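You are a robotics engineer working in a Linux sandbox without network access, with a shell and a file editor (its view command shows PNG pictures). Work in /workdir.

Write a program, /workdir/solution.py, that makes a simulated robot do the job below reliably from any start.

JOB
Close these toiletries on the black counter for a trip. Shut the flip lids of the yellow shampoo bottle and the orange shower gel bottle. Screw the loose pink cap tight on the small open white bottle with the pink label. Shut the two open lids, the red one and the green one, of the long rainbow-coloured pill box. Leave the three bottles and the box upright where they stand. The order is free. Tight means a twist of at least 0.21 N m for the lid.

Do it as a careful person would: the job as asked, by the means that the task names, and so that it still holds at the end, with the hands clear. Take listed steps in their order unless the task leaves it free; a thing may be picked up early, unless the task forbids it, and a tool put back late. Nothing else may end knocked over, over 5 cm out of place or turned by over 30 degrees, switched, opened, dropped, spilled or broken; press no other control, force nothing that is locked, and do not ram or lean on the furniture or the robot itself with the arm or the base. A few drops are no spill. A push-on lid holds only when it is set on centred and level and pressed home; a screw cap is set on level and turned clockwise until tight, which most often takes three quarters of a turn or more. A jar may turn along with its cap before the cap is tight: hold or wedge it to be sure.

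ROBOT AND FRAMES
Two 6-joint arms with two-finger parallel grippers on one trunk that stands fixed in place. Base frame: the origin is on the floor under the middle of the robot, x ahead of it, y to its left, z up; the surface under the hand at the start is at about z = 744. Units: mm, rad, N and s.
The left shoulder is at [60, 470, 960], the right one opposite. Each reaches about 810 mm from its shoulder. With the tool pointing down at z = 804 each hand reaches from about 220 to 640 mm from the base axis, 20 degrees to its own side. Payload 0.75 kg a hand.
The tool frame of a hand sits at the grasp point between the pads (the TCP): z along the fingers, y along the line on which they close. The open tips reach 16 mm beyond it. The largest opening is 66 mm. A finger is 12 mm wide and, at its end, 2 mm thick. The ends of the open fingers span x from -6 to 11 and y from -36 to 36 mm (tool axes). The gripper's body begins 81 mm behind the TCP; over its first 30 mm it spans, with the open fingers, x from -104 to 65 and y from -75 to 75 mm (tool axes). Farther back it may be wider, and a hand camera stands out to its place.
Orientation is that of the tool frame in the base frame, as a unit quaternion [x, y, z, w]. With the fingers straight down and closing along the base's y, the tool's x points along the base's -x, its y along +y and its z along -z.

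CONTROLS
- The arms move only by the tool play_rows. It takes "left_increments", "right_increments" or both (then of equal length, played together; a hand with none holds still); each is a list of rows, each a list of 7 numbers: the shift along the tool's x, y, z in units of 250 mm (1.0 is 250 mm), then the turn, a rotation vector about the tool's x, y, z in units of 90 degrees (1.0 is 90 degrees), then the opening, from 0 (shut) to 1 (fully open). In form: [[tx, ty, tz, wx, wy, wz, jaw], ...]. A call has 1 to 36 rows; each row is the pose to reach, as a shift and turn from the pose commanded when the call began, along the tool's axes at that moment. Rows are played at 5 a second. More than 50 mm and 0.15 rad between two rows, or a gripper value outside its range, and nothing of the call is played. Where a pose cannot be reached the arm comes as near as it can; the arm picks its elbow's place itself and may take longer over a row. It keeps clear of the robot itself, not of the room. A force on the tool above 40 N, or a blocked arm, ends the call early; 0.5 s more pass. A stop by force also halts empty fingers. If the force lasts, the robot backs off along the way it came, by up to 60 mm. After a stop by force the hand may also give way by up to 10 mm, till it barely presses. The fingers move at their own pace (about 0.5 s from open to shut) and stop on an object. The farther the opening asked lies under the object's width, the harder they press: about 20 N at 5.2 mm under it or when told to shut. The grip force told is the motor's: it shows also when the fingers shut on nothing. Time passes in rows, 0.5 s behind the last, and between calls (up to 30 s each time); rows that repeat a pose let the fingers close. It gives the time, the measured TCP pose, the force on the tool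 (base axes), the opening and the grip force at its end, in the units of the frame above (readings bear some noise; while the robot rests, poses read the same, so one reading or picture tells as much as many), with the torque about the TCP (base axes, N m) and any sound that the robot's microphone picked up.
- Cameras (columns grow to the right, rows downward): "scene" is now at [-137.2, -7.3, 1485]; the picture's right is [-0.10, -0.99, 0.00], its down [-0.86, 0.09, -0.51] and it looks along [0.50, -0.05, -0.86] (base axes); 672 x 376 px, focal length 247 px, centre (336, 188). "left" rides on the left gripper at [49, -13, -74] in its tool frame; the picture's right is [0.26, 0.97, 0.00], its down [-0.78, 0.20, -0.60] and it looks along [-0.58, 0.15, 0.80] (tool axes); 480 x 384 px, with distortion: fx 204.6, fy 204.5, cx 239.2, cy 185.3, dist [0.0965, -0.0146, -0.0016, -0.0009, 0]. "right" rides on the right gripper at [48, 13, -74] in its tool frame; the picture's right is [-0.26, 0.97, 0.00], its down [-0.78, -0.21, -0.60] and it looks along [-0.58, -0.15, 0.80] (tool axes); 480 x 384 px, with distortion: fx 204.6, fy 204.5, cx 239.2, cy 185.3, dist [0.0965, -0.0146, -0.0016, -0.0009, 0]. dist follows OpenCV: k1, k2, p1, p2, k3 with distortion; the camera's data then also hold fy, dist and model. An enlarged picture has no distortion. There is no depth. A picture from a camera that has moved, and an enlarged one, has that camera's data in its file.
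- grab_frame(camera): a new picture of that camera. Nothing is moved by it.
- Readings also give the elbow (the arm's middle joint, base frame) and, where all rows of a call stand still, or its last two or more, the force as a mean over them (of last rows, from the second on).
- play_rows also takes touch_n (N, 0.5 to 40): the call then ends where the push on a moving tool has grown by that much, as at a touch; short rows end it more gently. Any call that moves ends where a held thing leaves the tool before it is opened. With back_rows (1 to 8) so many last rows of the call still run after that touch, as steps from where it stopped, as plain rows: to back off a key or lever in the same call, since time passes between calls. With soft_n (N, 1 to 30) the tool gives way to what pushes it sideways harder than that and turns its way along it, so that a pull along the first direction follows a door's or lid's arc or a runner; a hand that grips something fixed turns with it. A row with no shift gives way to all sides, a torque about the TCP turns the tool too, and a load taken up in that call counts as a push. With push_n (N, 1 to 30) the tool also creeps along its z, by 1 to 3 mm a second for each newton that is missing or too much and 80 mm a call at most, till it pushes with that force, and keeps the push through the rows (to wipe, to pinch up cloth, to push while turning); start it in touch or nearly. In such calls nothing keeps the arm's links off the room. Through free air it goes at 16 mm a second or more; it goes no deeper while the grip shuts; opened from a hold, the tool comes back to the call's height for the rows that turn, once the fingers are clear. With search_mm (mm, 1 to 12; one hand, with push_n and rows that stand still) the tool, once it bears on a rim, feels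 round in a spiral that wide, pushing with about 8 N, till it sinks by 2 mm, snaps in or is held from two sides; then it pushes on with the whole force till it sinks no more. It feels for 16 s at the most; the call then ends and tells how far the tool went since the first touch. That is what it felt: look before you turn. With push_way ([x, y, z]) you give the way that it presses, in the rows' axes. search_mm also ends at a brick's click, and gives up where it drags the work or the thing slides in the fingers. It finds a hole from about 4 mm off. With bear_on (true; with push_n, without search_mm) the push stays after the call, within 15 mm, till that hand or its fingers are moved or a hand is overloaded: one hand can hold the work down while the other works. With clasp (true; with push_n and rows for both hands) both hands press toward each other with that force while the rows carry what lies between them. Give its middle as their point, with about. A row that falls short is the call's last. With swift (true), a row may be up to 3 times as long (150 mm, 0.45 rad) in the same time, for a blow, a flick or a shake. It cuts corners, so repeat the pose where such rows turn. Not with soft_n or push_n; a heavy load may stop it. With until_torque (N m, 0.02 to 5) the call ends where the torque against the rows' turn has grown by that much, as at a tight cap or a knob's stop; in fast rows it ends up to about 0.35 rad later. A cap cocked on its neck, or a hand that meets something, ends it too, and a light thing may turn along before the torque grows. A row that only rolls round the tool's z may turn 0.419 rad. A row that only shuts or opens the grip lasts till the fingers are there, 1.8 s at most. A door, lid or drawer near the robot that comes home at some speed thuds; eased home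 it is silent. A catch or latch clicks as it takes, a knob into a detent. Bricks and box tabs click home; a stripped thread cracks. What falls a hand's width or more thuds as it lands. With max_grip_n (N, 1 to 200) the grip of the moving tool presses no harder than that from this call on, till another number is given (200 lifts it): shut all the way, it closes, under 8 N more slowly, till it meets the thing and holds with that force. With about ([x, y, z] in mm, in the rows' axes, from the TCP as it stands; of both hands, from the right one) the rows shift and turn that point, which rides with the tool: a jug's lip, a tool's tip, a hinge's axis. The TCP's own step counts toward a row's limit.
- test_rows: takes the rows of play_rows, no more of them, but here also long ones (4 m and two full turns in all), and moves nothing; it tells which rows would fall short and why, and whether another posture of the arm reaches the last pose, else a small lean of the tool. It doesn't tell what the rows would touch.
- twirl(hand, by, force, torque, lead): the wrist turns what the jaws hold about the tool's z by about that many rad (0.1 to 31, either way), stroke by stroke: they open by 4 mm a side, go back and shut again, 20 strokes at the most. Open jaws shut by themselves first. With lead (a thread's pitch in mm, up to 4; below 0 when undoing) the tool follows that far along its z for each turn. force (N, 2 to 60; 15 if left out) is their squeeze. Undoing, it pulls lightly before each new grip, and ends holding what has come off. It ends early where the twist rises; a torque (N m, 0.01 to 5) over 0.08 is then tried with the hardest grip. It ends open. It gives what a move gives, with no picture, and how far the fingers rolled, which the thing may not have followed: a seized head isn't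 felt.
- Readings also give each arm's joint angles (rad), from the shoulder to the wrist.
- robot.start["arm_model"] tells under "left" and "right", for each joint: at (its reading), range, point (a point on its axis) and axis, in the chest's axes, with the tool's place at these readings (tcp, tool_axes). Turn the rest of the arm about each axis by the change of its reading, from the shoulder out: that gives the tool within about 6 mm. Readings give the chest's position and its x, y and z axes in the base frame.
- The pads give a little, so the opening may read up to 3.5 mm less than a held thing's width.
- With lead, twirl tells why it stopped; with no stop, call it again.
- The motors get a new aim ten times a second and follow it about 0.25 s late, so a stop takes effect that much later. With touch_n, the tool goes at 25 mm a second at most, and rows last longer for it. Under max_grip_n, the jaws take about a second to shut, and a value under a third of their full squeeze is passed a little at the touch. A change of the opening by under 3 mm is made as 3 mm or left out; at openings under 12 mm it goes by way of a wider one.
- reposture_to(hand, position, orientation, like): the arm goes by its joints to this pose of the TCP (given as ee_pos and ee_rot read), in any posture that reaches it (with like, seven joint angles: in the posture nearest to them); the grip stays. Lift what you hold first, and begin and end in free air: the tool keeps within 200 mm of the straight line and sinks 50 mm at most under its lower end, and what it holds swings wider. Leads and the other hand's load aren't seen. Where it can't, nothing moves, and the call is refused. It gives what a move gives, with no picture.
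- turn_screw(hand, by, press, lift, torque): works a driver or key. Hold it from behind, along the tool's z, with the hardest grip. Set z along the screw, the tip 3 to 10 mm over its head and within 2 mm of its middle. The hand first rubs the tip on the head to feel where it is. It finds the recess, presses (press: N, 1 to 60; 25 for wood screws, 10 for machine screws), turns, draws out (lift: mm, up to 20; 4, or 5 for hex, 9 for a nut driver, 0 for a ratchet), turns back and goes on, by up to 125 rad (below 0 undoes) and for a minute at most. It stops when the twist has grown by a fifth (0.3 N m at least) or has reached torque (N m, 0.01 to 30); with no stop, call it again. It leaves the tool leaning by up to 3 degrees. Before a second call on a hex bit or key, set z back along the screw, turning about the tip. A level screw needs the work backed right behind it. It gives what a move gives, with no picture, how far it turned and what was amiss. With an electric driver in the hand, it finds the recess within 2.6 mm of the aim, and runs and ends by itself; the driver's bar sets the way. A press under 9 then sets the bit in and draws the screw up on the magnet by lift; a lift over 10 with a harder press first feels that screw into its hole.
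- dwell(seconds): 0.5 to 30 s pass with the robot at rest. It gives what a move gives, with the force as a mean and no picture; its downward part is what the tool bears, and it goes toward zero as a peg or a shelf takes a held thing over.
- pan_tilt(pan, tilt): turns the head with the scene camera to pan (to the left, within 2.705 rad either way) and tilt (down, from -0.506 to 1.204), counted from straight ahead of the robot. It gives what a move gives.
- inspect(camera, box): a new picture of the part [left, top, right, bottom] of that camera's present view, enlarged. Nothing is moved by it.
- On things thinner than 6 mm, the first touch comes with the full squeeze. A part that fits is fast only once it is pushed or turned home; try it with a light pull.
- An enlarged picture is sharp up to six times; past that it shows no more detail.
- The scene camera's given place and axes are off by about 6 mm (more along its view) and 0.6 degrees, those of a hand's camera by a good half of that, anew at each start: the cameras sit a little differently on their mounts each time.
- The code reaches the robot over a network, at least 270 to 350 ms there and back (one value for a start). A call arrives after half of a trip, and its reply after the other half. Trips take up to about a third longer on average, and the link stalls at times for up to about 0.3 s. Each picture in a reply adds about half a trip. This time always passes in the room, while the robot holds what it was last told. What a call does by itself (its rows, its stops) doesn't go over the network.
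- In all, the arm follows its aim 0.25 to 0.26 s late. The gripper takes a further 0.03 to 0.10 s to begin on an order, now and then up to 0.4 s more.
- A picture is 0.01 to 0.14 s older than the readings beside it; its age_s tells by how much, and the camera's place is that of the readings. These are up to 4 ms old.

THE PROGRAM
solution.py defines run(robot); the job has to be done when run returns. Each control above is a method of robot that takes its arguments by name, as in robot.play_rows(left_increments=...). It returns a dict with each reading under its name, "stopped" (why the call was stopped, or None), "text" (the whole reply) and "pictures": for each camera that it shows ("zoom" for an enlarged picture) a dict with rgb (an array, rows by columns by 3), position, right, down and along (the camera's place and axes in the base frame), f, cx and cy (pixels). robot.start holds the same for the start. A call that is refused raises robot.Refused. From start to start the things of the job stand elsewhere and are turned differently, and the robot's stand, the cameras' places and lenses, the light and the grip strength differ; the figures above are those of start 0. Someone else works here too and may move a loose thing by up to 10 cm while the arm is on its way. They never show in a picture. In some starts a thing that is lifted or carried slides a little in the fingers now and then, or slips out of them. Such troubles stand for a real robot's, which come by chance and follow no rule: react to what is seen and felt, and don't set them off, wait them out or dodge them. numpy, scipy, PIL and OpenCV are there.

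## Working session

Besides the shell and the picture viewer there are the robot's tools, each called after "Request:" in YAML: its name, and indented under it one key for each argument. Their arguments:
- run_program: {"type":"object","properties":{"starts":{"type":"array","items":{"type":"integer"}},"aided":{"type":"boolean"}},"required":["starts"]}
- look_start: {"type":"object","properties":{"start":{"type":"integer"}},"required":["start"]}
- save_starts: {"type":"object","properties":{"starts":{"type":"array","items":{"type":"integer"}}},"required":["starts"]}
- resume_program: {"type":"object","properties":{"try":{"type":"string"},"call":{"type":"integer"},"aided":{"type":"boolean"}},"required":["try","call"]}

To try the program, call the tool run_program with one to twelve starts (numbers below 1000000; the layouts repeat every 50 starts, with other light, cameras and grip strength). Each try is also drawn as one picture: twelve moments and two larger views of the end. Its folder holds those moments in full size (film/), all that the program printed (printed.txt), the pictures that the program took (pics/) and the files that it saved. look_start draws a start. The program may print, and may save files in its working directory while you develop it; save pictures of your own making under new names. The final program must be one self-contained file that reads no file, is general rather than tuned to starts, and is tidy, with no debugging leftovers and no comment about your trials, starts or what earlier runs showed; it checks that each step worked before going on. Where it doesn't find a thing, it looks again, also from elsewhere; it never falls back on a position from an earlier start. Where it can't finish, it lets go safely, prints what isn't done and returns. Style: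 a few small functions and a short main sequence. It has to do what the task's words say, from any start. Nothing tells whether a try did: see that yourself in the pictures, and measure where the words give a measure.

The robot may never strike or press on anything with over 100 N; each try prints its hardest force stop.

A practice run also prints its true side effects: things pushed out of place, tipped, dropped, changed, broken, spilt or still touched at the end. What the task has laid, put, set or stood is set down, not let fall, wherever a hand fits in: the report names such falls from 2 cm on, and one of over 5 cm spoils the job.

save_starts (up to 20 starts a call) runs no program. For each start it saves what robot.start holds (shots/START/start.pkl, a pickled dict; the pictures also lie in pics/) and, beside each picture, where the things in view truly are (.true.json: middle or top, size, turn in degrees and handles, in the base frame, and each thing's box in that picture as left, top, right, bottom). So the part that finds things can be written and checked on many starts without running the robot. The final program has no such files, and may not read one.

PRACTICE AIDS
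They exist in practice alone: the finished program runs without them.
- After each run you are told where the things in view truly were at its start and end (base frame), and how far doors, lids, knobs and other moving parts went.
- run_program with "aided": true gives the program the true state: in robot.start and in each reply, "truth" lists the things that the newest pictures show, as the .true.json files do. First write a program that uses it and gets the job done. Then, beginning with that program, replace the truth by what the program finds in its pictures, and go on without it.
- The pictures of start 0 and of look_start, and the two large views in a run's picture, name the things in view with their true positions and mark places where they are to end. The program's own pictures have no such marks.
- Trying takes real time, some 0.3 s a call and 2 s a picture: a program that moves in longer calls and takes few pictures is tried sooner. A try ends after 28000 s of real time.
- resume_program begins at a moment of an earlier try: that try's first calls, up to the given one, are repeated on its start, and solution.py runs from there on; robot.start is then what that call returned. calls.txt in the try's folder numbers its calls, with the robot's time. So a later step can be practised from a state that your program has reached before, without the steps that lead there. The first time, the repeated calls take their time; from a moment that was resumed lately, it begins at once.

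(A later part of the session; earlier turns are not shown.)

Request:
run_program:
  starts: [59]
  aided: true

```text
start 59: the program crashed; ended at 428 s after 278 calls; force stops 0; side effects: nail remover was pushed out of place; nail remover is still touched; picture: runs/017_start59/film.png
truly, at the start (base frame, mm): junior shampoo bottle flip lid middle [460.0, 290.0, 958.0], turned to 50.0 degrees (shut 0.0, open 150.0); shower gel bottle flip lid middle [440.0, -170.0, 938.0], turned to 50.0 degrees (shut 0.0, open 150.0); polish remover bottle middle [496.0, 69.0, 810.0], turned -105.0 degrees; flip middle [323.0, -216.0, 789.0], turned to 80.0 degrees (shut 0.0, open 125.0); flip middle [334.0, -138.0, 789.0], turned to 80.0 degrees (shut 0.0, open 125.0); shower gel bottle middle [430.0, -170.0, 832.0], turned -90.0 degrees; flip middle [357.0, -115.0, 768.0], turned to -0.0 degrees (shut 0.0, open 125.0); flip middle [360.0, -90.0, 768.0], turned to -0.0 degrees (shut 0.0, open 125.0); flip middle [349.0, -167.0, 768.0], turned to -0.0 degrees (shut 0.0, open 125.0); lid middle [340.0, 90.0, 753.0], turned -90.0 degrees; flip middle [364.0, -64.0, 768.0], turned to -0.0 degrees (shut 0.0, open 125.0); flip middle [345.0, -193.0, 768.0], turned to -0.0 degrees (shut 0.0, open 125.0); pill box middle [352.0, -141.0, 755.0], turned 82.0 degrees; junior shampoo bottle middle [450.0, 290.0, 841.0], turned -90.0 degrees; tumbler middle [590.0, 60.0, 790.0], turned -90.0 degrees
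truly, at the end (base frame, mm): shower gel bottle flip lid middle [440.0, -170.0, 938.0], turned to 50.0 degrees (shut 0.0, open 150.0); polish remover bottle middle [324.0, 130.0, 815.0], turned -102.0 degrees; flip middle [323.0, -216.0, 789.0], turned to 80.0 degrees (shut 0.0, open 125.0); lid middle [327.0, 149.0, 873.0], turned 10.0 degrees; junior shampoo bottle middle [450.0, 290.0, 841.0], turned -90.0 degrees; flip middle [364.0, -64.0, 768.0], turned to -0.0 degrees (shut 0.0, open 125.0); flip middle [360.0, -90.0, 768.0], turned to -0.0 degrees (shut 0.0, open 125.0); tumbler middle [590.0, 60.0, 790.0], turned -90.0 degrees; funnel middle [600.0, 220.0, 783.0], turned 70.0 degrees; pill box middle [352.0, -141.0, 755.0], turned 82.0 degrees; top vanity unit drawer middle [508.0, 265.0, 632.0], slid to 0.0 (shut 0.0, open 415.0); shower gel bottle middle [430.0, -170.0, 832.0], turned -90.0 degrees; toothbrush middle [620.0, -40.0, 752.0], turned -10.0 degrees; rubber basin plug middle [685.0, 145.0, 763.0], turned -70.0 degrees; sponge middle [580.0, -140.0, 760.0]; second vanity unit drawer middle [508.0, 265.0, 508.0], slid to 0.0 (shut 0.0, open 415.0)
truly, parts that move: junior shampoo bottle flip lid turns from 0 (shut) to 150 (open) degrees: 50 at the start, 50 to 50 on the way, 50 at the end; shower gel bottle flip lid turns from 0 (shut) to 150 (open) degrees: 50 at the start, 50 to 50 on the way, 50 at the end; flip turns from 0 (shut) to 125 (open) degrees: 80 at the start, 80 to 80 on the way, 80 at the end; flip turns from 0 (shut) to 125 (open) degrees: 80 at the start, 80 to 80 on the way, 80 at the end; flip turns from 0 (shut) to 125 (open) degrees: -0 at the start, -0 to -0 on the way, -0 at the end; flip turns from 0 (shut) to 125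 (open) degrees: -0 at the start, -0 to -0 on the way, -0 at the end; flip turns from 0 (shut) to 125 (open) degrees: -0 at the start, -0 to -0 on the way, -0 at the end; flip turns from 0 (shut) to 125 (open) degrees: -0 at the start, -0 to -0 on the way, -0 at the end
Traceback (most recent call last):
  File "solution.py", line 1031, in run
    arm.grip(OPENING); withdraw(arm); peek(rig,'free',spot)
                       ~~~~~~~~^^^^^
  File "solution.py", line 757, in withdraw
    arm.move(*near, step=12)
    ~~~~~~~~^^^^^^^^^^^^^^^^
  File "solution.py", line 497, in move
    return self.through([(place, axes)], step, **options)
           ~~~~~~~~~~~~^^^^^^^^^^^^^^^^^^^^^^^^^^^^^^^^^^
  File "solution.py", line 492, in through
    raise Trouble(f"the {self.name} hand can't reach {np.round(place)}")
<run_path>.Trouble: the left hand can't reach [352. 142. 928.]
```

```bash
cd /workdir && awk '/PLAN hold/{f=1} f' runs/017_start59/log.txt | grep -v "repos\|confirm\|single\|learn" | sed 's/play_//; s/  */ /g' | cut -c1-215 | tail -112 | head -100
```

```text
 PLAN cap left z [0.0, -0.0, -1.0] x [0.49, 0.87, -0.0] cost 2.8 q [0.6, 0.4, 2.1, 0.0, 0.6, -1.4]
#150 264.5 11 r [323.9 84. 825.6] err [-0.9 3.3 2.6] 0.5 tilt 84.2 F [-5.2 -9.7 9.9] Mz 0.03 w 65.9 g 0.0 q6 0.10 
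#156 270.9 4 r [337.2 117.4 819.4] err [-0.3 0.2 0.2] 0.1 tilt 84.3 F [ -6.7 -12.5 8.8] Mz 0.08 w 65.9 g 0.0 q6 0.11 
#157 271.9 1 r [341.4 127.4 816.6] err [ 0.2 -1.1 -1.4] 0.2 tilt 84.2 F [ -7.3 -13.9 8.3] Mz -0.01 w 65.9 g 0.1 q6 0.12 
#158 273.0 1 r [339.8 130. 816.8] err [-1.4 1.4 -1.2] 0.4 tilt 84.2 F [ -7. -14. 8.3] Mz 0.03 w 65.9 g 0.1 q6 0.12 
#159 274.1 1 r [341.7 129.7 817.6] err [ 0.5 1.2 -0.4] 0.1 tilt 84.3 F [ 5.1 11.3 -7.9] Mz 0.04 w 65.9 g 0.2 q6 0.12 
#160 275.2 1 r [341.5 128.3 817. ] err [ 0.2 -0.2 -1. ] 0.2 tilt 84.3 F [ 5.9 13.7 -10.4] Mz 0.03 w 65.9 g 0.1 q6 0.12 
#161 276.2 1 r [342.4 126.4 815. ] err [ 1.2 -2.1 -3. ] 0.6 tilt 84.0 F [ 6.8 13.4 -11.7] Mz 0.09 w 65.9 g 0.2 q6 0.11 
#162 277.4 1 r [340.6 128.8 817.2] err [-0.6 0.3 -0.8] 0.3 tilt 84.3 F [-2.4 -3.2 -8. ] Mz -0.08 w 65.9 g 0.0 q6 0.12 
#163 278.5 1 r [341.6 128.3 817.1] err [ 0.4 -0.2 -0.9] 0.3 tilt 84.1 F [ 8.2 13.8 -13.8] Mz 0.14 w 65.9 g 0.1 q6 0.12 
#164 279.6 1 r [342. 128.2 817.3] err [ 0.8 -0.3 -0.7] 0.4 tilt 84.2 F [ 8.7 14. -13.1] Mz 0.01 w 65.9 g 0.1 q6 0.12 
#165 281.5 2 r [341.1 128.3 818.2] tilt 84.3 F [ 6. 11.3 -5. ] Mz -0.06 w 43.5 g 25.7 q6 0.12 
holder says [341.1 128.3 818.2] bottle [341.2 128.5 0. ]
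 TRUTH polish remover bottle [340.0, 127.0, 811.0, -105.0, 1] 
 TRUTH polish remover bottle [340.0, 127.0, 812.0, -105.0, 1] 
#170 287.8 9 l [340.7 264.3 814.4] err [-0.4 0.6 -0.1] 0.6 tilt 0.2 F [ 3.4 -2.4 6.5] Mz -0.04 w 65.6 g 0.0 q6 -1.43 
 TRUTH polish remover bottle [340.0, 127.0, 813.0, -105.0, 1] 
#176 295.2 4 l [339.8 263.6 775.2] err [-2.4 0.2 -1.3] 0.6 tilt 0.6 F [-3.3 1.7 6.3] Mz -0.13 w 65.6 g 0.0 q6 -1.43 
#177 296.3 1 l [342.7 263. 765.4] err [ 0.5 -0.4 0.9] 0.1 tilt 0.1 F [-1.4 0.6 6.4] Mz 0.1 w 65.6 g 0.1 q6 -1.43 
#178 297.4 1 l [343.8 263.1 764.3] err [ 1.5 -0.4 -0.2] 0.3 tilt 0.3 F [-1.8 0.6 6. ] Mz 0.1 w 65.6 g 0.0 q6 -1.43 
#179 298.6 1 l [342.9 263.7 763.5] err [ 0.7 0.3 -1. ] 0.1 tilt 0.1 F [ 3.9 -0.7 1.9] Mz 0.02 w 65.6 g 0.0 q6 -1.43 
#180 299.7 1 l [342.6 263.3 765.9] err [ 0.3 -0.2 1.4] 0.2 tilt 0.1 F [ 8.3 -7.6 -10.1] Mz -0.04 w 65.6 g 0.0 q6 -1.44 
#181 300.7 1 l [342.1 263.3 764.9] err [-0.1 -0.2 0.4] 0.3 tilt 0.2 F [-1.3 0. 6.6] Mz -0.03 w 65.6 g 0.0 q6 -1.43 
#182 302.3 2 l [342.9 263.7 764.2] tilt 0.1 F [-2.1 3.3 7.4] Mz 0.05 w 26.2 g 26.2 q6 -1.43 
#183 305.7 13 l [329.9 108.2 908.5] err [ 0.8 1.9 -3. ] 0.5 tilt 0.5 F [-11.2 14.4 -1.7] Mz -0.04 w 26.2 g 25.6 q6 -1.12 
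#184 306.8 1 l [329.4 105.7 910.5] err [ 0.3 -0.6 -1. ] 0.2 tilt 0.2 F [ 0. 0.4 -9. ] Mz -0.02 w 26.2 g 25.6 q6 -1.13 
#185 307.9 1 l [328.5 105.8 912.7] err [-0.6 -0.6 1.2] 0.1 tilt 0.1 F [ 11.7 -16.2 -1.8] Mz 0.04 w 26.2 g 26.2 q6 -1.13 
#186 309.0 1 l [329.3 107. 911.4] err [ 0.1 0.6 -0.1] 0.3 tilt 0.3 F [ 10.8 -14.8 -1.3] Mz 0.03 w 26.2 g 26.2 q6 -1.13 
 TRUTH polish remover bottle [340.0, 127.0, 816.0, -105.0, 1] 
 TRUTH lid [327.0, 106.0, 901.0, -90.0, 0] 
 TRUTH polish remover bottle [340.0, 127.0, 817.0, -105.0, 1] 
#195 317.3 2 l [343. 127.3 903.4] err [ 0.1 -0.6 -0.1] 0.4 tilt 0.3 F [ 13.4 -16.5 -1.3] Mz 0.02 w 26.2 g 25.8 q6 -1.18 
 TRUTH lid [341.0, 126.0, 893.0, -90.0, 0] 
lags [ 2. 21.8 9.1 2.2 2.3 1.4] [ 2. 18. 8.8 3. 3.5 3.2]
#199 320.5 4 l [342.3 129.5 894.6] err [-0.6 1.7 -0.9] 0.2 tilt 0.2 F [ 1.5 -2.4 6.1] Mz 0.03 w 26.2 g 26.2 q6 -1.18 
 TRUTH lid [340.0, 127.0, 884.0, -90.0, 0] 
 TRUTH polish remover bottle [340.0, 127.0, 818.0, -105.0, 0] 
 TRUTH lid [340.0, 127.0, 883.0, -90.0, 0] 
#203 339.9 8 l [341.2 132. 886. ] tilt 1.7 F [-14.2 2.5 7. ] Mz -0.01 w 26.2 g 25.5 q6 -1.22 {'push_n': 6, 'search_mm': 5} the left tool went since the first touch: [-2.7, 3.1, -6.6] 
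 TRUTH polish remover bottle [336.0, 126.0, 812.0, -104.0, 4] 
 TRUTH lid [339.0, 130.0, 875.0, -92.0, 4] 
 TRUTH polish remover bottle [337.0, 126.0, 812.0, -104.0, 4] 
 TRUTH lid [339.0, 131.0, 875.0, -92.0, 4] 
1 0 left hand would fall short: row 13, 14, 15, 16, 17, 18, 19, 20 (row 13: joint 6 at its end (1 is at the shoulder); short by 1.0 mm and 0.105 rad; another posture of the arm reaches the last pose)
1 4 left hand would fall short: row 13, 14, 15, 16, 17, 18, 19, 20 (row 13: joint 6 at its end (1 is at the shoulder); short by 1.0 mm and 0.105 rad; another posture of the arm reaches the last pose)
-1 0 every row is in reach
-1 4 every row is in reach
#207 344.6 4 l [344.1 132.6 886.1] tilt 1.7 F [-12.3 2.8 5. ] Mz 0.13 w 26.2 g 26.7 q6 -1.56 {'until_torque': 0.28, 'push_n': 3} 
#208 346.2 4 l [345.2 132.2 885.2] tilt 2.0 F [-8.9 -3.3 8.1] Mz 0.03 w 26.2 g 26.1 q6 -1.91 {'until_torque': 0.28, 'push_n': 3} 
#209 347.9 4 l [345.5 131.5 885.8] tilt 2.1 F [-8. -3.2 8. ] Mz 0.04 w 26.2 g 25.9 q6 -2.26 {'until_torque': 0.28, 'push_n': 3} 
#210 349.6 4 l [345.6 131. 884.9] tilt 2.3 F [-5.8 -6. 8.7] Mz 0.04 w 26.2 g 26.1 q6 -2.62 {'until_torque': 0.28, 'push_n': 3} 
total 1.3990000000000002
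 TRUTH polish remover bottle [339.0, 126.0, 812.0, -105.0, 5] 
 TRUTH lid [342.0, 130.0, 875.0, -172.0, 5] 
#214 352.8 2 l [348.3 136.9 881.6] tilt 1.3 F [-1.4 -5.8 7.8] Mz -0.02 w 39.0 g 2.4 q6 -2.63 
#215 354.8 5 l [351.7 142.2 877.9] tilt 0.3 F [ 1.1 -2.1 4.2] Mz -0.07 w 38.4 g 0.0 q6 -1.23 
#216 356.2 2 l [351.5 142.5 877.9] tilt 0.2 F [-4.2 4.3 3.2] Mz 0.01 w 21.4 g 25.7 q6 -1.22 
#217 357.9 4 l [351.3 141.4 878.5] tilt 0.4 F [-2.8 1. 4.8] Mz 0.07 w 21.4 g 25.8 q6 -1.56 {'until_torque': 0.28} 
#218 359.6 4 l [351.4 138.6 878.5] tilt 1.1 F [-4. 1. 1.6] Mz 0.16 w 21.4 g 25.6 q6 -1.91 {'until_torque': 0.28} 
#219 361.4 4 l [348.8 135.8 878.5] tilt 1.4 F [-5.3 -1.4 0.6] Mz 0.16 w 21.4 g 26.2 q6 -2.26 {'until_torque': 0.28} 
#220 363.1 4 l [345.8 132.1 879.1] tilt 1.7 F [ 3.9 -15.2 5.3] Mz 0.16 w 21.4 g 25.6 q6 -2.60 {'until_torque': 0.28} 
total 2.7780000000000005
 TRUTH polish remover bottle [329.0, 131.0, 814.0, -103.0, 5] 
 TRUTH lid [331.0, 135.0, 876.0, 145.0, 5] 
 TRUTH lid [331.0, 135.0, 876.0, 144.0, 5] 
#224 367.0 2 l [345.8 131.9 878.5] tilt 1.8 F [-2.3 1.1 -1.5] Mz 0.02 w 38.4 g 0.0 q6 -2.61 
#225 368.9 5 l [351.5 141.7 878.1] tilt 0.2 F [ 0.8 -1.2 4.2] Mz 0.02 w 38.4 g 0.0 q6 -1.23 
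#226 370.3 2 l [351.2 142. 878.1] tilt 0.2 F [-2. 1.3 5.5] Mz -0.07 w 21.4 g 25.3 q6 -1.22 
#227 371.9 4 l [351.2 140.9 878.1] tilt 0.5 F [-4.2 2.2 2.6] Mz 0.11 w 21.4 g 26.1 q6 -1.56 {'until_torque': 0.28} 
#228 373.6 4 l [350.5 138.5 878.1] tilt 1.0 F [-4.8 2.6 0.7] Mz 0.21 w 21.4 g 26.2 q6 -1.90 {'until_torque': 0.28} 
#229 375.2 4 l [348.9 135.7 878.2] tilt 1.4 F [-4. -2.8 -0.2] Mz 0.24 w 21.8 g 25.9 q6 -2.25 {'until_torque': 0.28} 
#230 376.9 4 l [345.6 132.3 878.2] tilt 1.6 F [ 0.8 -12.3 4.3] Mz 0.15 w 21.8 g 25.7 q6 -2.60 {'until_torque': 0.28} 
total 4.158
 TRUTH polish remover bottle [329.0, 131.0, 815.0, -103.0, 5] 
 TRUTH lid [332.0, 136.0, 877.0, 96.0, 4] 
#234 380.9 2 l [346.5 131.8 878.2] tilt 1.7 F [ 5.7 -4.7 1.6] Mz 0.01 w 37.8 g 0.1 q6 -2.61 
#235 382.8 5 l [351.9 142.5 877.6] tilt 0.2 F [ 1. -2.2 5. ] Mz 0.0 w 37.8 g 0.0 q6 -1.24 
#236 384.3 2 l [351.5 143. 877. ] tilt 0.2 F [-2.8 2.2 3.8] Mz -0.08 w 21.1 g 26.4 q6 -1.22 
#237 386.1 4 l [351. 141.7 877. ] tilt 0.3 F [-3.5 3.8 0.5] Mz 0.07 w 21.1 g 26.1 q6 -1.55 {'until_torque': 0.28} 
#238 387.8 4 l [350. 139.6 877.1] tilt 0.8 F [ 0.3 -2.7 3.2] Mz 0.15 w 21.4 g 26.6 q6 -1.91 {'until_torque': 0.28} 
#239 389.4 4 l [348.1 136. 877.1] tilt 1.2 F [ 4.3 -12. 5.1] Mz 0.12 w 21.4 g 26.0 q6 -2.25 {'until_torque': 0.28} 
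#240 391.1 4 l [345.3 132.7 877.6] tilt 1.6 F [-3.9 -7.1 2.5] Mz 0.14 w 21.4 g 25.6 q6 -2.60 {'until_torque': 0.28} 
total 5.537000000000001
 TRUTH polish remover bottle [328.0, 132.0, 817.0, -103.0, 5] 
 TRUTH lid [331.0, 136.0, 878.0, 45.0, 5] 
 TRUTH polish remover bottle [329.0, 132.0, 817.0, -103.0, 5] 
#244 395.1 2 l [347. 132.6 877.7] tilt 1.7 F [ 4.6 -5.9 0.8] Mz 0.03 w 38.4 g 0.0 q6 -2.61 
#245 397.0 5 l [351.9 141.5 878.1] tilt 0.3 F [ 0.9 -1.8 3.3] Mz -0.01 w 38.4 g 0.0 q6 -1.23 
#246 398.4 2 l [351.5 141.7 878.1] tilt 0.2 F [-5.6 3.9 3.4] Mz -0.05 w 22.1 g 26.1 q6 -1.22 
#247 400.1 4 l [351.4 140.7 877.6] tilt 0.6 F [-4.8 2.9 1. ] Mz 0.11 w 22.1 g 25.7 q6 -1.56 {'until_torque': 0.28} 
#248 402.1 4 l [350.7 139.4 877.1] tilt 0.8 F [-5.1 1.6 -0.1] Mz 0.42 w 22.1 g 26.2 q6 -1.89 {'until_torque': 0.28} 
#249 403.9 4 l [350.8 138.8 877.7] tilt 0.8 F [-0.9 -2.1 1.1] Mz 0.23 w 20.2 g 26.3 q6 -2.25 {'until_torque': 0.28} 
#250 406.3 4 l [354.4 142.5 877.7] tilt 0.5 F [ 5.6 -5. 1.6] Mz 0.02 w 0.0 g 18.9 q6 -2.62 {'until_torque': 0.28} stopped in row 4 (left hand): the held thing left the tool; the commanded pose is now the measured on
total 6.934000000000001
 TRUTH polish remover bottle [326.0, 129.0, 817.0, -102.0, 18] 
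 TRUTH lid [330.0, 148.0, 875.0, 9.0, 18] 
#254 409.5 3 l [354.5 142.9 877.6] tilt 0.5 F [ 4.8 -5.8 1.5] Mz 0.06 w 0.0 g 19.0 q6 -2.67 
#255 411.0 3 l [354. 142.4 877.6] tilt 0.5 F [ 4.3 -6. 1.4] Mz 0.07 w 0.0 g 19.4 q6 -2.73 
 TRUTH polish remover bottle [326.0, 130.0, 816.0, -102.0, 18] 
 TRUTH lid [329.0, 148.0, 874.0, 9.0, 18] 
```

```bash
cd /workdir && wc -l src/*.py dev/*.py && cat src/a_head.py src/b_cam.py src/c_see.py
```

```text
    58 src/a_head.py
   142 src/b_cam.py
   142 src/c_see.py
   196 src/d_arm.py
    58 src/e_rig.py
    89 src/f_plan.py
    52 src/g_look.py
    63 src/h_lids.py
   121 src/i_cap.py
    20 dev/an1.py
    16 dev/an2.py
    19 dev/an3.py
    39 dev/an4.py
     5 dev/an5.py
    25 dev/an6.py
    48 dev/an7.py
     5 dev/an8.py
    23 dev/an9.py
    64 dev/ba.py
    12 dev/ba2.py
    73 dev/base.py
    73 dev/dbg.py
    36 dev/e1.py
    31 dev/e2.py
    33 dev/e3.py
    30 dev/e4.py
    11 dev/e5.py
    38 dev/e6.py
     9 dev/e7.py
    38 dev/e8.py
    17 dev/e9.py
    20 dev/kin.py
     9 dev/lay.py
    81 dev/loc.py
    15 dev/off.py
   792 dev/sol_e6.py
    14 dev/t1.py
     7 dev/t2.py
     9 dev/t3.py
    11 dev/t4.py
    25 dev/t5.py
    12 dev/vw.py
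  2581 total
"""Close the toiletries on the counter: two flip lids, two pill box lids and a screw cap.

The head camera makes a map of the counter's grain. The hand cameras find themselves on that
map, which calibrates both arms. Things are found by fitting simple coloured shapes to pictures.
Units are mm, rad and N; a thing's pose is (x, y, yaw) on the counter.
"""
import itertools

import cv2
import numpy as np
from scipy.optimize import least_squares, minimize
from scipy.spatial.transform import Rotation

COUNTER = 744.0
UP = np.array([0.0, 0.0, 1.0])


class Trouble(Exception):
    """A step did not work."""


# ---------------------------------------------------------------- geometry

def rot_x(a):
    return np.array([[1, 0, 0], [0, np.cos(a), -np.sin(a)], [0, np.sin(a), np.cos(a)]])


def rot_y(a):
    return np.array([[np.cos(a), 0, np.sin(a)], [0, 1, 0], [-np.sin(a), 0, np.cos(a)]])


def rot_z(a):
    return np.array([[np.cos(a), -np.sin(a), 0], [np.sin(a), np.cos(a), 0], [0, 0, 1]])


def turn(vector):
    return Rotation.from_rotvec(vector).as_matrix()


def turn_between(a, b):
    """The rotation vector, in the axes of a, that takes the orientation a to b."""
    return Rotation.from_matrix(a.T @ b).as_rotvec()


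def wrap(angle):
    return (angle + np.pi) % (2 * np.pi) - np.pi


def pointing(heading, dip=np.pi / 2, roll=0.0):
    """The tool's axes with its fingers toward a heading, dipped below the horizontal."""
    return rot_z(heading) @ rot_y(np.pi / 2 + dip) @ rot_z(roll)


def placed(points, pose):
    """Points of a thing, in the base frame."""
    return np.asarray(points, float) @ rot_z(pose[2]).T + [pose[0], pose[1], COUNTER]


# ---------------------------------------------------------------- cameras and the counter's map

HUES = {"red": (357, 14), "orange": (27, 14), "yellow": (51, 14), "green": (125, 35), "cyan": (195, 20),
        "blue": (217, 20), "violet": (250, 22), "magenta": (305, 22), "pink": (335, 35)}


def ramp(value, low, high):
    return np.clip((value - low) / (high - low), 0, 1)


def colour_share(rgb, colour):
    """How much each pixel has this colour, from 0 to 1."""
    hue, saturation, value = cv2.split(cv2.cvtColor(rgb.astype(np.float32) / 255, cv2.COLOR_RGB2HSV))
    ground = np.percentile(value, 35)
    light = ramp(value, min(1.4 * ground + 0.04, 0.55), min(2.4 * ground + 0.12, 0.9))
    if colour == "white":
        return light * ramp(saturation, 0.4, 0.25)
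    middle, spread = HUES[colour]
    near = ramp(np.abs((hue - middle + 180) % 360 - 180), 1.4 * spread, 0.8 * spread)
    if colour == "pink":
        glare = ramp(value, 0.8, 0.95) * ramp(saturation, 0.2, 0.12)
        return np.maximum(near * ramp(saturation, 0.06, 0.18) * light, 0.7 * glare)
    return near * ramp(saturation, 0.15, 0.4) * ramp(value, 0.15, 0.35)


class View:
    """A picture with its camera."""

    def __init__(self, picture):
        self.rgb = picture["rgb"]
        self.place = np.array(picture["position"], float)
        axes = np.column_stack([picture["right"], picture["down"], picture["along"]])
        self.axes = Rotation.from_matrix(axes).as_matrix()
        self.focal = np.array([picture["f"], picture.get("fy", picture["f"])])
        self.centre = np.array([picture["cx"], picture["cy"]]) - 0.5
        self.lens = picture.get("dist", np.zeros(5))
        self.tints = {}

    def tint(self, colour):
        if colour not in self.tints:
            self.tints[colour] = cv2.GaussianBlur(colour_share(self.rgb, colour), (0, 0), 0.7)
        return self.tints[colour]

    def project(self, points):
        local = (points - self.place) @ self.axes
        x, y = (np.clip(local[..., i] / np.maximum(local[..., 2], 1e-3), -2, 2) for i in (0, 1))
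        k1, k2, p1, p2, _ = self.lens
        r2 = np.minimum(x * x + y * y, 3.0)
        gain = 1 + k1 * r2 + k2 * r2 * r2
        bent = (x * gain + 2 * p1 * x * y + p2 * (r2 + 2 * x * x),
                y * gain + 2 * p2 * x * y + p1 * (r2 + 2 * y * y))
        return np.stack(bent, -1) * self.focal + self.centre

    def box_around(self, points):
        """The part of the picture to enlarge for these points; None if their middle is outside it."""
        size = np.array(self.rgb.shape[1::-1])
        if (np.abs(self.project(points.mean(0)) / size - 0.5) > 0.5).any():
            return None
        pixels = np.clip(self.project(points), 0, size)
        half = size * max(np.max(np.ptp(pixels, axis=0) / size), 1 / 6) / 2
        middle = np.clip((pixels.min(0) + pixels.max(0)) / 2, half, size - half)
        return np.round(np.append(middle - half, middle + half)).astype(int).tolist()


def sample(image, pixels):
    """The image's values at an array of pixels of any shape; zero outside it."""
    flat = pixels.reshape(-1, 2).astype(np.float32)
    block = np.resize(flat, (len(flat) // 1024 + 1, 1024, 2))
    values = cv2.remap(image, block, None, cv2.INTER_LINEAR)
    return values.ravel()[:len(flat)].reshape(pixels.shape[:-1])


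def counter_point(row, column, cell):
    return np.stack(np.broadcast_arrays(150.0 + row * cell, -520.0 + column * cell, COUNTER), -1)


def grain(view, cell):
    """The counter's grain as seen from straight above, and where bare counter is in sight."""
    soft = cv2.GaussianBlur(view.rgb.astype(np.float32), (0, 0), 1.5)
    high, low = soft.max(2), soft.min(2)
    bare = cv2.erode(np.float32((high < 165) & (high - low < 0.3 * high + 14)), np.ones((5, 5)))
    grey = cv2.GaussianBlur(view.rgb.mean(2, dtype=np.float32), (0, 0), 0.27 * cell)
    pixels = view.project(counter_point(*np.indices((630 // cell, 1080 // cell)), cell))
    seen = np.float32(sample(bare, pixels) > 0.99)
    level = np.log(sample(grey, pixels) + 12) * seen
    fine, coarse = (cv2.GaussianBlur(level, (0, 0), s) / (cv2.GaussianBlur(seen, (0, 0), s) + 1e-4)
                    for s in (0.9, 5.5))
    return (fine - coarse) * seen, seen


def peak_offset(three):
    return 0.5 * (three[0] - three[2]) / (three[0] - 2 * three[1] + three[2] - 1e-9)


class CounterMap:
    """The counter's grain as the head camera sees it."""

    def __init__(self, views):
        self.layers = {}
        for cell in (3, 1):
            total, count = np.sum([grain(view, cell) for view in views], axis=0)
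            self.layers[cell] = total / np.maximum(count, 1), np.minimum(count, 1)

    def match(self, view, cell, half, reach):
        """Where the view puts patches of the counter, and where they are on the map."""
        known, mapped = self.layers[cell]
        image, seen = grain(view, cell)
        cover = cv2.blur(seen, (2 * half, 2 * half)) * cv2.blur(mapped, (2 * half, 2 * half))
        rim, pairs = half + reach, []
        for i, j in itertools.product(*(range(rim, n - rim, 18 // cell) for n in image.shape)):
            if cover[i, j] < 0.75:
                continue
            patch = image[i - half:i + half + 1, j - half:j + half + 1]
            fit = cv2.matchTemplate(known[i - rim:i + rim + 1, j - rim:j + rim + 1], patch,
                                    cv2.TM_CCOEFF_NORMED)
            _, best, _, (b, a) = cv2.minMaxLoc(fit)
            if best > 0.45 and 0 < a < 2 * reach and 0 < b < 2 * reach:
                pairs.append([i, j, i + a - reach + peak_offset(fit[a - 1:a + 2, b]),
                              j + b - reach + peak_offset(fit[a, b - 1:b + 2])])
        pairs = np.reshape(pairs, (-1, 4)).T
        return counter_point(*pairs[:2], cell), counter_point(*pairs[2:], cell)

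    def locate(self, view):
        """Pixels of the view and the points of the map that they show; None if the grain is not recognised."""
        for cell, half, reach, slack in ((3, 9, 20, 7.0), (3, 9, 4, 3.0), (1, 18, 5, 1.5), (1, 18, 3, 1.0)):
            believed, actual = self.match(view, cell, half, reach)
            if len(actual) < 25:
                return None
            good = cv2.findHomography(believed[:, :2], actual[:, :2], cv2.RANSAC, slack)[1].ravel() > 0
            if good.sum() < 25:
                return None
            pixels, place, axes = view.project(believed[good]), view.place, view.axes

            def misfit(x):
                view.place, view.axes = place + x[:3], turn(x[3:] / 200) @ axes
                return np.append(view.project(actual[good]) - pixels, 0.02 * x)

            misfit(least_squares(misfit, np.zeros(6), loss="soft_l1", f_scale=0.3 * slack).x)
        some = np.linspace(0, len(pixels) - 1, 25).astype(int)
        return pixels[some], actual[good][some]


# ---------------------------------------------------------------- the things and how they look

def ring(z, depth, width=None):
    """A circle, or a slightly squared oval, at the height z."""
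    a = np.linspace(0, 2 * np.pi, 24, endpoint=False)
    x, y = (np.sign(c) * np.abs(c) ** (0.8 if width else 1) for c in (np.cos(a), np.sin(a)))
    return np.column_stack([depth * x, (width or depth) * y, np.full(24, float(z))])


def stack(*rings):
    return np.vstack([ring(*r) for r in rings])


def block(xs, ys, zs):
    return np.array(list(itertools.product(xs, ys, zs)), float)


class Lid:
    """A hinged lid. Its shape runs from the hinge along -x when it is shut."""

    def __init__(self, name, colour, hinge, shape):
        self.name, self.colour, self.hinge, self.shape = name, colour, np.array(hinge, float), shape
        self.length, self.top = -shape[:, 0].min(), shape[:, 2].max()

    def at(self, points, angle):
        return np.asarray(points, float) @ rot_y(angle).T + self.hinge

    def part(self, angle):
        return self.colour, self.at(self.shape, angle)


class Thing:
    """Convex parts, each a colour and points from the foot's middle, and hinged lids."""

    def __init__(self, name, parts, lids=()):
        self.name, self.parts, self.lids = name, parts, lids

    def shape(self, state):
        return self.parts + [lid.part(np.clip(angle, 0, 2.4)) for lid, angle in zip(self.lids, state[3:])]


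def flip_lid(name, colour, height, radius):
    return Lid(name, colour, (radius, 0, height), stack((0, radius), (9, radius)) - [radius, 0, 0])


def pill_lid(colour, day):
    return Lid(colour + " pill box lid", colour, (21.5, 26 * (3 - day), 23), block((-42, 0), (-12, 12), (0, 2)))


CAP = Thing("pink cap", [("pink", stack((0, 14), (16, 14), (18, 12.7)))])
BOTTLE = Thing("white bottle", [("white", stack((0, 21.7), (5, 23.8), (90, 23.8), (98, 19), (108, 12))),
                                ("white", stack((110, 11.3), (133, 11.3)))])
SHAMPOO = Thing("shampoo bottle", [("yellow", stack((4, 23, 39), (140, 22, 39), (179, 19))),
                                   ("blue", stack((180, 20), (194.5, 20)))],
                [flip_lid("shampoo lid", "blue", 196, 20.2)])
GEL = Thing("shower gel bottle", [("orange", stack((104, 20.5, 35), (118, 23, 34.5), (130, 20, 30), (160, 18))),
                                  ("white", stack((160, 19), (174.5, 19)))],
            [flip_lid("shower gel lid", "white", 176, 19.2)])
RAINBOW = [pill_lid(colour, day) for day, colour in
           enumerate(("red", "orange", "yellow", "green", "cyan", "violet", "magenta"))]
PILL_BOX = Thing("pill box", [RAINBOW[day].part(0) for day in (1, 2, 4, 5, 6)], [RAINBOW[0], RAINBOW[3]])


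def outline(view, points):
    """Pixels along a convex part's outline, and the outward normals, as long as their spacing."""
    hull = cv2.convexHull(np.float32(view.project(points)))[:, 0]
    hull = np.vstack([hull, hull[:1]])
    length = np.append(0, np.cumsum(np.linalg.norm(np.diff(hull, axis=0), axis=1)))
    edge = np.column_stack([np.interp(np.linspace(0, length[-1], 65), length, c) for c in hull.T])
    return (edge[1:] + edge[:-1]) / 2, np.diff(edge, axis=0)[:, ::-1] * [1, -1] + 1e-9


def outline_fit(view, thing, state, blur):
    """How well the picture's colours end, within blur mm, on the outline of the thing in this state."""
    parts = [(colour, placed(points, state)) for colour, points in thing.shape(state)]
    blur = max(1.5, blur * view.focal[0] / np.linalg.norm(parts[-1][1][-1] - view.place))
    outlines = [outline(view, points) for _, points in parts]
    found = whole = 0.0
    for i, (edge, normal) in enumerate(outlines):
        spacing = np.linalg.norm(normal, axis=1)
        shown = np.ones(len(edge), bool)
        for j, (other, outward) in enumerate(outlines):
            if j != i and parts[j][0] == parts[i][0]:
                shown &= (edge @ outward.T > (other * outward).sum(1)).any(1)
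        across = edge + normal / spacing[:, None] * blur * np.linspace(-1, 1, 6)[:, None, None]
        values = sample(view.tint(parts[i][0]), across)
        found += (values[:3].mean(0) - values[3:].mean(0)) @ (spacing * shown)
        whole += spacing.sum() * (i < len(thing.parts))
    return found / whole


def fit(views, thing, state, blur=1.5):
    return sum(outline_fit(view, thing, state, blur) for view in views)


def polish(score, steps):
    """The multiple of the steps at which score(step, blur) peaks, and that score."""
    found = np.zeros(steps.shape[1])
    options = dict(initial_simplex=np.eye(len(steps) + 1, len(steps)), xatol=0.03, fatol=1)
    for blur in (5, 1.5):
        best = minimize(lambda x: -score(found + x @ steps, blur), np.zeros(len(steps)), method="Nelder-Mead",
                        options=options)
        found = found + best.x @ steps
    return found, -best.fun


def refine(views, thing, state):
    """The state nearby that fits the pictures best, and its fit."""
    steps = np.diag([3.0, 3.0] + [0.1] * (len(state) - 2))[:None if thing.lids else 2]
    step, score = polish(lambda step, blur: fit(views, thing, state + step, blur), steps)
    return state + step, score


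def with_lids(views, thing, pose):
    """The pose followed by the angle that fits each lid best."""
    state = np.append(pose[:3], np.zeros(len(thing.lids)))
    for lid in np.eye(len(state))[3:]:
        state = max((state + lid * a for a in np.arange(0, 2.4, 0.12)), key=lambda s: fit(views, thing, s, 4))
    return state


def measure(views, thing, state):
    """Like refine, but with the lids' angles found anew."""
    return refine(views, thing, with_lids(views, thing, refine(views, thing, state)[0]))


def find(views, thing, spots):
    """The state of the thing, near one of the spots, that fits the pictures best, and its fit."""
    yaws = np.arange(-np.pi, np.pi, np.pi / 16) if thing.lids else [0.0]
    poses = []
    for yaw in yaws:
        probes = [(c, (0.4 * p.mean(0) + 0.6 * p[::len(p) // 6 | 1]) @ rot_z(yaw).T) for c, p in thing.parts]
        inside = sum(sample(v.tint(c), v.project(spots[:, None] + p)).mean(1) for c, p in probes for v in views)
        poses += [np.array([x, y, yaw]) for x, y, _ in spots[np.argsort(-inside)[:256 // len(yaws)]]]
    poses = sorted(poses, key=lambda pose: fit(views, thing, pose, 6))[-3:]
    poses += [poses[-1] + [0, 0, yaw] for yaw in yaws[::4] if yaw]
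    states = sorted((with_lids(views, thing, pose) for pose in poses), key=lambda s: fit(views, thing, s, 4))
    return max((measure(views, thing, state) for state in states[-2:]), key=lambda result: result[1])


def spots_around(middle, reach, step):
    return block(*(np.arange(m - r, m + r + 1, step) for m, r in zip(middle, reach)), [COUNTER])
```

```bash
cd /workdir && cat src/d_arm.py src/e_rig.py
```

```text
# ---------------------------------------------------------------- the robot

JOINTS = [0, 1, 3, 4, 5, 6]
LAG = np.array([2, 18, 7, 4, 3, 2.5]) / 1000      # how far friction keeps a moving joint behind its command
OPENING = 66.0
TIP = 16.0                                        # from the TCP to the fingertips
POSTURE = np.array([-0.15, -0.3, 1.75, 0, 1.7, 0])


class Eye:
    """A camera. The first six errors are those of its mount."""

    def __init__(self, rig, name, spread):
        self.rig, self.name, self.spread = rig, name, np.array(spread)
        self.errors, self.full = np.zeros(len(spread)), View(rig.state["pictures"][name])

    def mounted(self, place, axes):
        return place + axes @ self.errors[:3], axes @ turn(self.errors[3:6])

    def view(self, points=None):
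        """A new picture, enlarged around the points if there are any; None if they are out of sight."""
        self.full.place, self.full.axes = self.camera()
        if points is None:
            picture = self.rig.call("grab_frame", camera=self.name)["pictures"][self.name]
        else:
            box = self.full.box_around(points)
            if box is None:
                return None
            picture = self.rig.call("inspect", camera=self.name, box=box)["pictures"]["zoom"]
        view = View(picture)
        view.place, view.axes = self.camera()
        return view


class Head(Eye):
    """The head camera, once turned to the counter."""

    def __init__(self, rig):
        rig.call("pan_tilt", pan=0.0, tilt=0.9)
        rig.call("grab_frame", camera="scene")
        super().__init__(rig, "scene", [6, 6, 8] + [0.01] * 3)
        self.read = self.full.place, self.full.axes

    def camera(self):
        return self.mounted(*self.read)

    def true_points(self, mapped):
        """Where points of the map truly lie, since it was made with the camera's pose as read."""
        place, axes = self.camera()
        rays = (mapped - self.read[0]) @ self.read[1] @ axes.T
        return place + rays * (COUNTER - place[2]) / rays[:, 2:]


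class Arm(Eye):
    """An arm with its camera. The last six errors are its joints' offsets. Poses are true unless called read."""

    def __init__(self, rig, side):
        super().__init__(rig, side, [4] * 3 + [0.007] * 3 + [0.05] * 6)
        model = rig.state["arm_model"][side]
        points = np.array(model["point"] + [model["tcp"]])[[1, 3, 5, 7]]
        self.shoulder = points[0] + rig.state["chest position"]
        self.links = np.linalg.norm(np.diff(points, axis=0), axis=1)
        self.bend = np.arccos((points[1, 2] - points[0, 2]) / self.links[0]) - model["at"][1]
        self.sense = model["axis"][0][2]
        self.range = np.array(model["range"])[JOINTS]
        self.aim, self.lag, self.opening = self.joints, LAG, OPENING
        place, axes = self.read_pose(self.joints)
        self.mount = (self.full.place - place) @ axes, axes.T @ self.full.axes

    def reading(self, name):
        return np.array(self.rig.state[f"{self.name}_{name}"])

    @property
    def joints(self):
        return self.reading("joint angles")[JOINTS]

    def forearm(self, q):
        return rot_z(self.sense * q[0]) @ rot_y(q[1] + q[2] - np.pi / 2)

    def read_pose(self, q):
        upper, fore = rot_z(self.sense * q[0]) @ rot_y(q[1] + self.bend), self.forearm(q)
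        axes = fore @ rot_x(self.sense * q[3]) @ rot_y(q[4]) @ rot_x(self.sense * q[5]) @ rot_y(np.pi / 2)
        return self.shoulder + self.links @ [upper[:, 2], fore[:, 0], axes[:, 2]], axes

    def pose(self, q=None):
        return self.read_pose((self.joints if q is None else q) + self.errors[6:])

    def camera(self, q=None):
        place, axes = self.pose(q)
        return self.mounted(place + axes @ self.mount[0], axes @ self.mount[1])

    def solve(self, place, axes, like=POSTURE):
        """The joint readings for a pose, in the posture nearest to like; None if it is out of reach."""
        a, b, c = self.links
        wrist = place - c * axes[:, 2] - self.shoulder
        cosine = (wrist @ wrist - a * a - b * b) / (2 * a * b)
        if abs(cosine) > 0.9:
            return None
        elbow = np.arccos(cosine)
        lift = np.arctan2(np.hypot(*wrist[:2]), wrist[2]) - np.arctan2(b * np.sin(elbow), a + b * cosine)
        q = [self.sense * np.arctan2(wrist[1], wrist[0]), lift - self.bend, elbow + self.bend]
        m = self.forearm(q).T @ axes @ rot_y(-np.pi / 2)
        wrists = [[self.sense * np.arctan2(s * m[1, 0], -s * m[2, 0]), s * np.arccos(m[0, 0]),
                   self.sense * np.arctan2(s * m[0, 1], s * m[0, 2])] for s in (1, -1)]
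        options = [wrap(np.append(q, angles) - self.errors[6:]) for angles in wrists]
        options = [q for q in options if (q > self.range[:, 0] + 0.06).all() and (q < self.range[:, 1] - 0.06).all()]
        return min(options, key=lambda q: np.abs(q - like).sum(), default=None)

    def line(self, q, place, axes, step=25.0):
        """Joint readings along the straight way from q to a pose; None if the arm can't follow it."""
        start, facing = self.pose(q)
        twist = turn_between(facing, axes)
        count = int(max(np.linalg.norm(place - start) / step, np.linalg.norm(twist) / 0.1)) + 1
        path = [q]
        for share in np.arange(1, count + 1) / count:
            path.append(self.solve(start + share * (place - start), facing @ turn(share * twist), path[-1]))
            if path[-1] is None or np.abs(path[-1] - path[-2]).max() > 0.5:
                return None
        return path[1:]

    def follow(self, path, **options):
        """Play a path of joint readings, each joint commanded ahead by its friction's lag."""
        for first in range(0, len(path), 36):
            before = last = self.joints
            lead = old_lead = self.aim - last
            (start, facing), rows = self.read_pose(self.aim), []
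            for q in path[first:first + 36]:
                lead = np.where(np.abs(q - last) > 0.0015, np.sign(q - last) * self.lag, lead)
                last = np.where(np.abs(q - last) > 0.0015, q, last)
                place, axes = self.read_pose(q + lead)
                rows.append([*(place - start) @ facing / 250, *turn_between(facing, axes) / (np.pi / 2)])
            reply = self.play(rows, **options)
            stuck, overshoot = np.abs(self.joints - before) < 0.004, (self.joints - q) * np.sign(lead)
            reversed_ = (lead * old_lead < -0.8 * self.lag ** 2) & (not reply["stopped"])
            lag = np.clip(self.lag - 0.3 * reversed_ * overshoot, 0.5 * LAG, 1.3 * LAG)
            self.aim, self.lag = self.joints + np.clip(lead * lag / self.lag + stuck * (q - self.joints), -lag, lag), lag
            if reply["stopped"]:
                break
        return reply

    def play(self, rows, **options):
        rows = [[*map(float, row), self.opening / OPENING] for row in rows]
        return self.rig.call("play_rows", **{self.name + "_increments": rows}, **options)

    def through(self, stops, step=25.0, **options):
        path = [self.joints]
        for place, axes in stops:
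            leg = self.line(path[-1], place, axes, step)
            if leg is None:
                raise Trouble(f"the {self.name} hand can't reach {np.round(place)}")
            path += leg
        return self.follow(path[1:], **options)

    def move(self, place, axes, step=25.0, **options):
        return self.through([(place, axes)], step, **options)

    def settle(self, place, axes, within=1.0):
        """Go to a pose and correct until the tool is there."""
        for _ in range(8):
            self.move(place, axes)
            reached, facing = self.pose()
            if np.linalg.norm(reached - place) < within and np.linalg.norm(turn_between(facing, axes)) < 0.01 * within:
                break

    def swing(self, q, splits=2):
        """Go to joint readings through free air, in halves if the robot finds no way at once."""
        before, (place, axes) = self.joints, self.read_pose(q)
        try:
            self.rig.call("reposture_to", hand=self.name, position=place.tolist(), like=np.insert(q, 2, 0).tolist(),
                          orientation=Rotation.from_matrix(axes).as_quat().tolist())
            self.aim = self.joints + np.sign(q - before) * self.lag
        except self.rig.robot.Refused:
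            if not splits:
                raise Trouble(f"the {self.name} arm finds no way")
            self.swing((before + q) / 2, splits - 1)
            self.swing(q, splits - 1)

    def hover(self, x, y, z, heading, dip, roll):
        """Swing to a pose that is given for the left arm and mirrored for the right one."""
        axes = pointing(-self.sense * heading, dip, -self.sense * roll)
        self.swing(self.solve(np.array([x, -self.sense * y, z]), axes))

    def press(self, force, **options):
        """Press straight down for a moment."""
        return self.play(np.zeros((8, 6)), push_n=force, push_way=(-UP @ self.pose()[1]).tolist(), **options)

    def grip(self, opening):
        self.opening = opening
        self.play(np.zeros((2, 6)))

    def roll(self, angle, step, **options):
        """Turn the hand about its own axis, clockwise as seen from the wrist; return how far it got."""
        before, angles = self.joints[5], np.linspace(0, angle, int(abs(angle) / step) + 2)[1:]
        reply = self.play(np.outer(angles, [0, 0, 0, 0, 0, 2 / np.pi]), **options)
        self.aim[5] = self.joints[5]
        return self.sense * (self.joints[5] - before), reply["stopped"]
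# poses of the left hand as x, y, z, heading, dip and roll
PARK = (240, 370, 1090, -1.15, 0.95, 0.0)
LOOKOUTS = [(380, 60, 1060, -1.7, 0.9, 2.4), (380, 200, 1060, -0.9, 1.57, 1.5), (330, 130, 1060, -0.9, 1.57, 0.0),
            (400, 200, 1060, -0.9, 1.57, -1.5), (450, 200, 1060, -0.3, 0.8, -2.4), (330, 300, 1060, 0.0, 1.57, 0.0)]


class Rig:
    """The robot with its latest readings, and the states of the things."""

    def __init__(self, robot):
        self.robot, self.state = robot, dict(robot.start)
        self.scene, self.sightings, self.clicks = {}, [], 0
        self.left, self.right = self.arms = Arm(self, "left"), Arm(self, "right")
        self.head, self.map = Head(self), None
        self.eyes = self.head, *self.arms

    def call(self, control, **arguments):
        reply = getattr(self.robot, control)(**arguments)
        self.state.update(reply)
        self.clicks += sum("heard" in line and "click" in line for line in reply["text"].splitlines())
        return reply

    def views(self, points):
        """Enlarged pictures of the points from every camera that faces them."""
        return [view for view in (eye.view(points) for eye in self.eyes) if view]

    def learn(self, arm):
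        """Find the hand's camera on the map, and fit all errors anew to all such sightings."""
        self.call("dwell", seconds=1.5)
        view = arm.view()
        matches = self.map.locate(view)
        if matches is None:
            return
        self.sightings.append((arm, arm.joints, view, *matches))
        spread = np.concatenate([eye.spread for eye in self.eyes])

        def misfit(x):
            self.head.errors, self.left.errors, self.right.errors = np.split(x * spread, [6, 18])
            gaps = [0.6 * x]
            for hand, q, seen, pixels, mapped in self.sightings:
                seen.place, seen.axes = hand.camera(q)
                gaps.append((seen.project(self.head.true_points(mapped)) - pixels).ravel())
            return np.concatenate(gaps)

        errors = np.concatenate([eye.errors for eye in self.eyes])
        misfit(least_squares(misfit, errors / spread, loss="soft_l1", ftol=1e-4).x)

    def calibrate(self):
        for arm in self.arms:
            arm.hover(*PARK)
        self.map = CounterMap([self.head.view(block((x, x + 280), (y, y + 450), [COUNTER]))
                               for x in (200, 480) for y in (-450, 0)])
        for arm in self.arms:
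            for pose in LOOKOUTS + [PARK]:
                arm.hover(*pose)
                self.learn(arm)
            if sum(sighting[0] is arm for sighting in self.sightings) < 4:
                raise Trouble(f"the {arm.name} camera does not recognise the counter")
```

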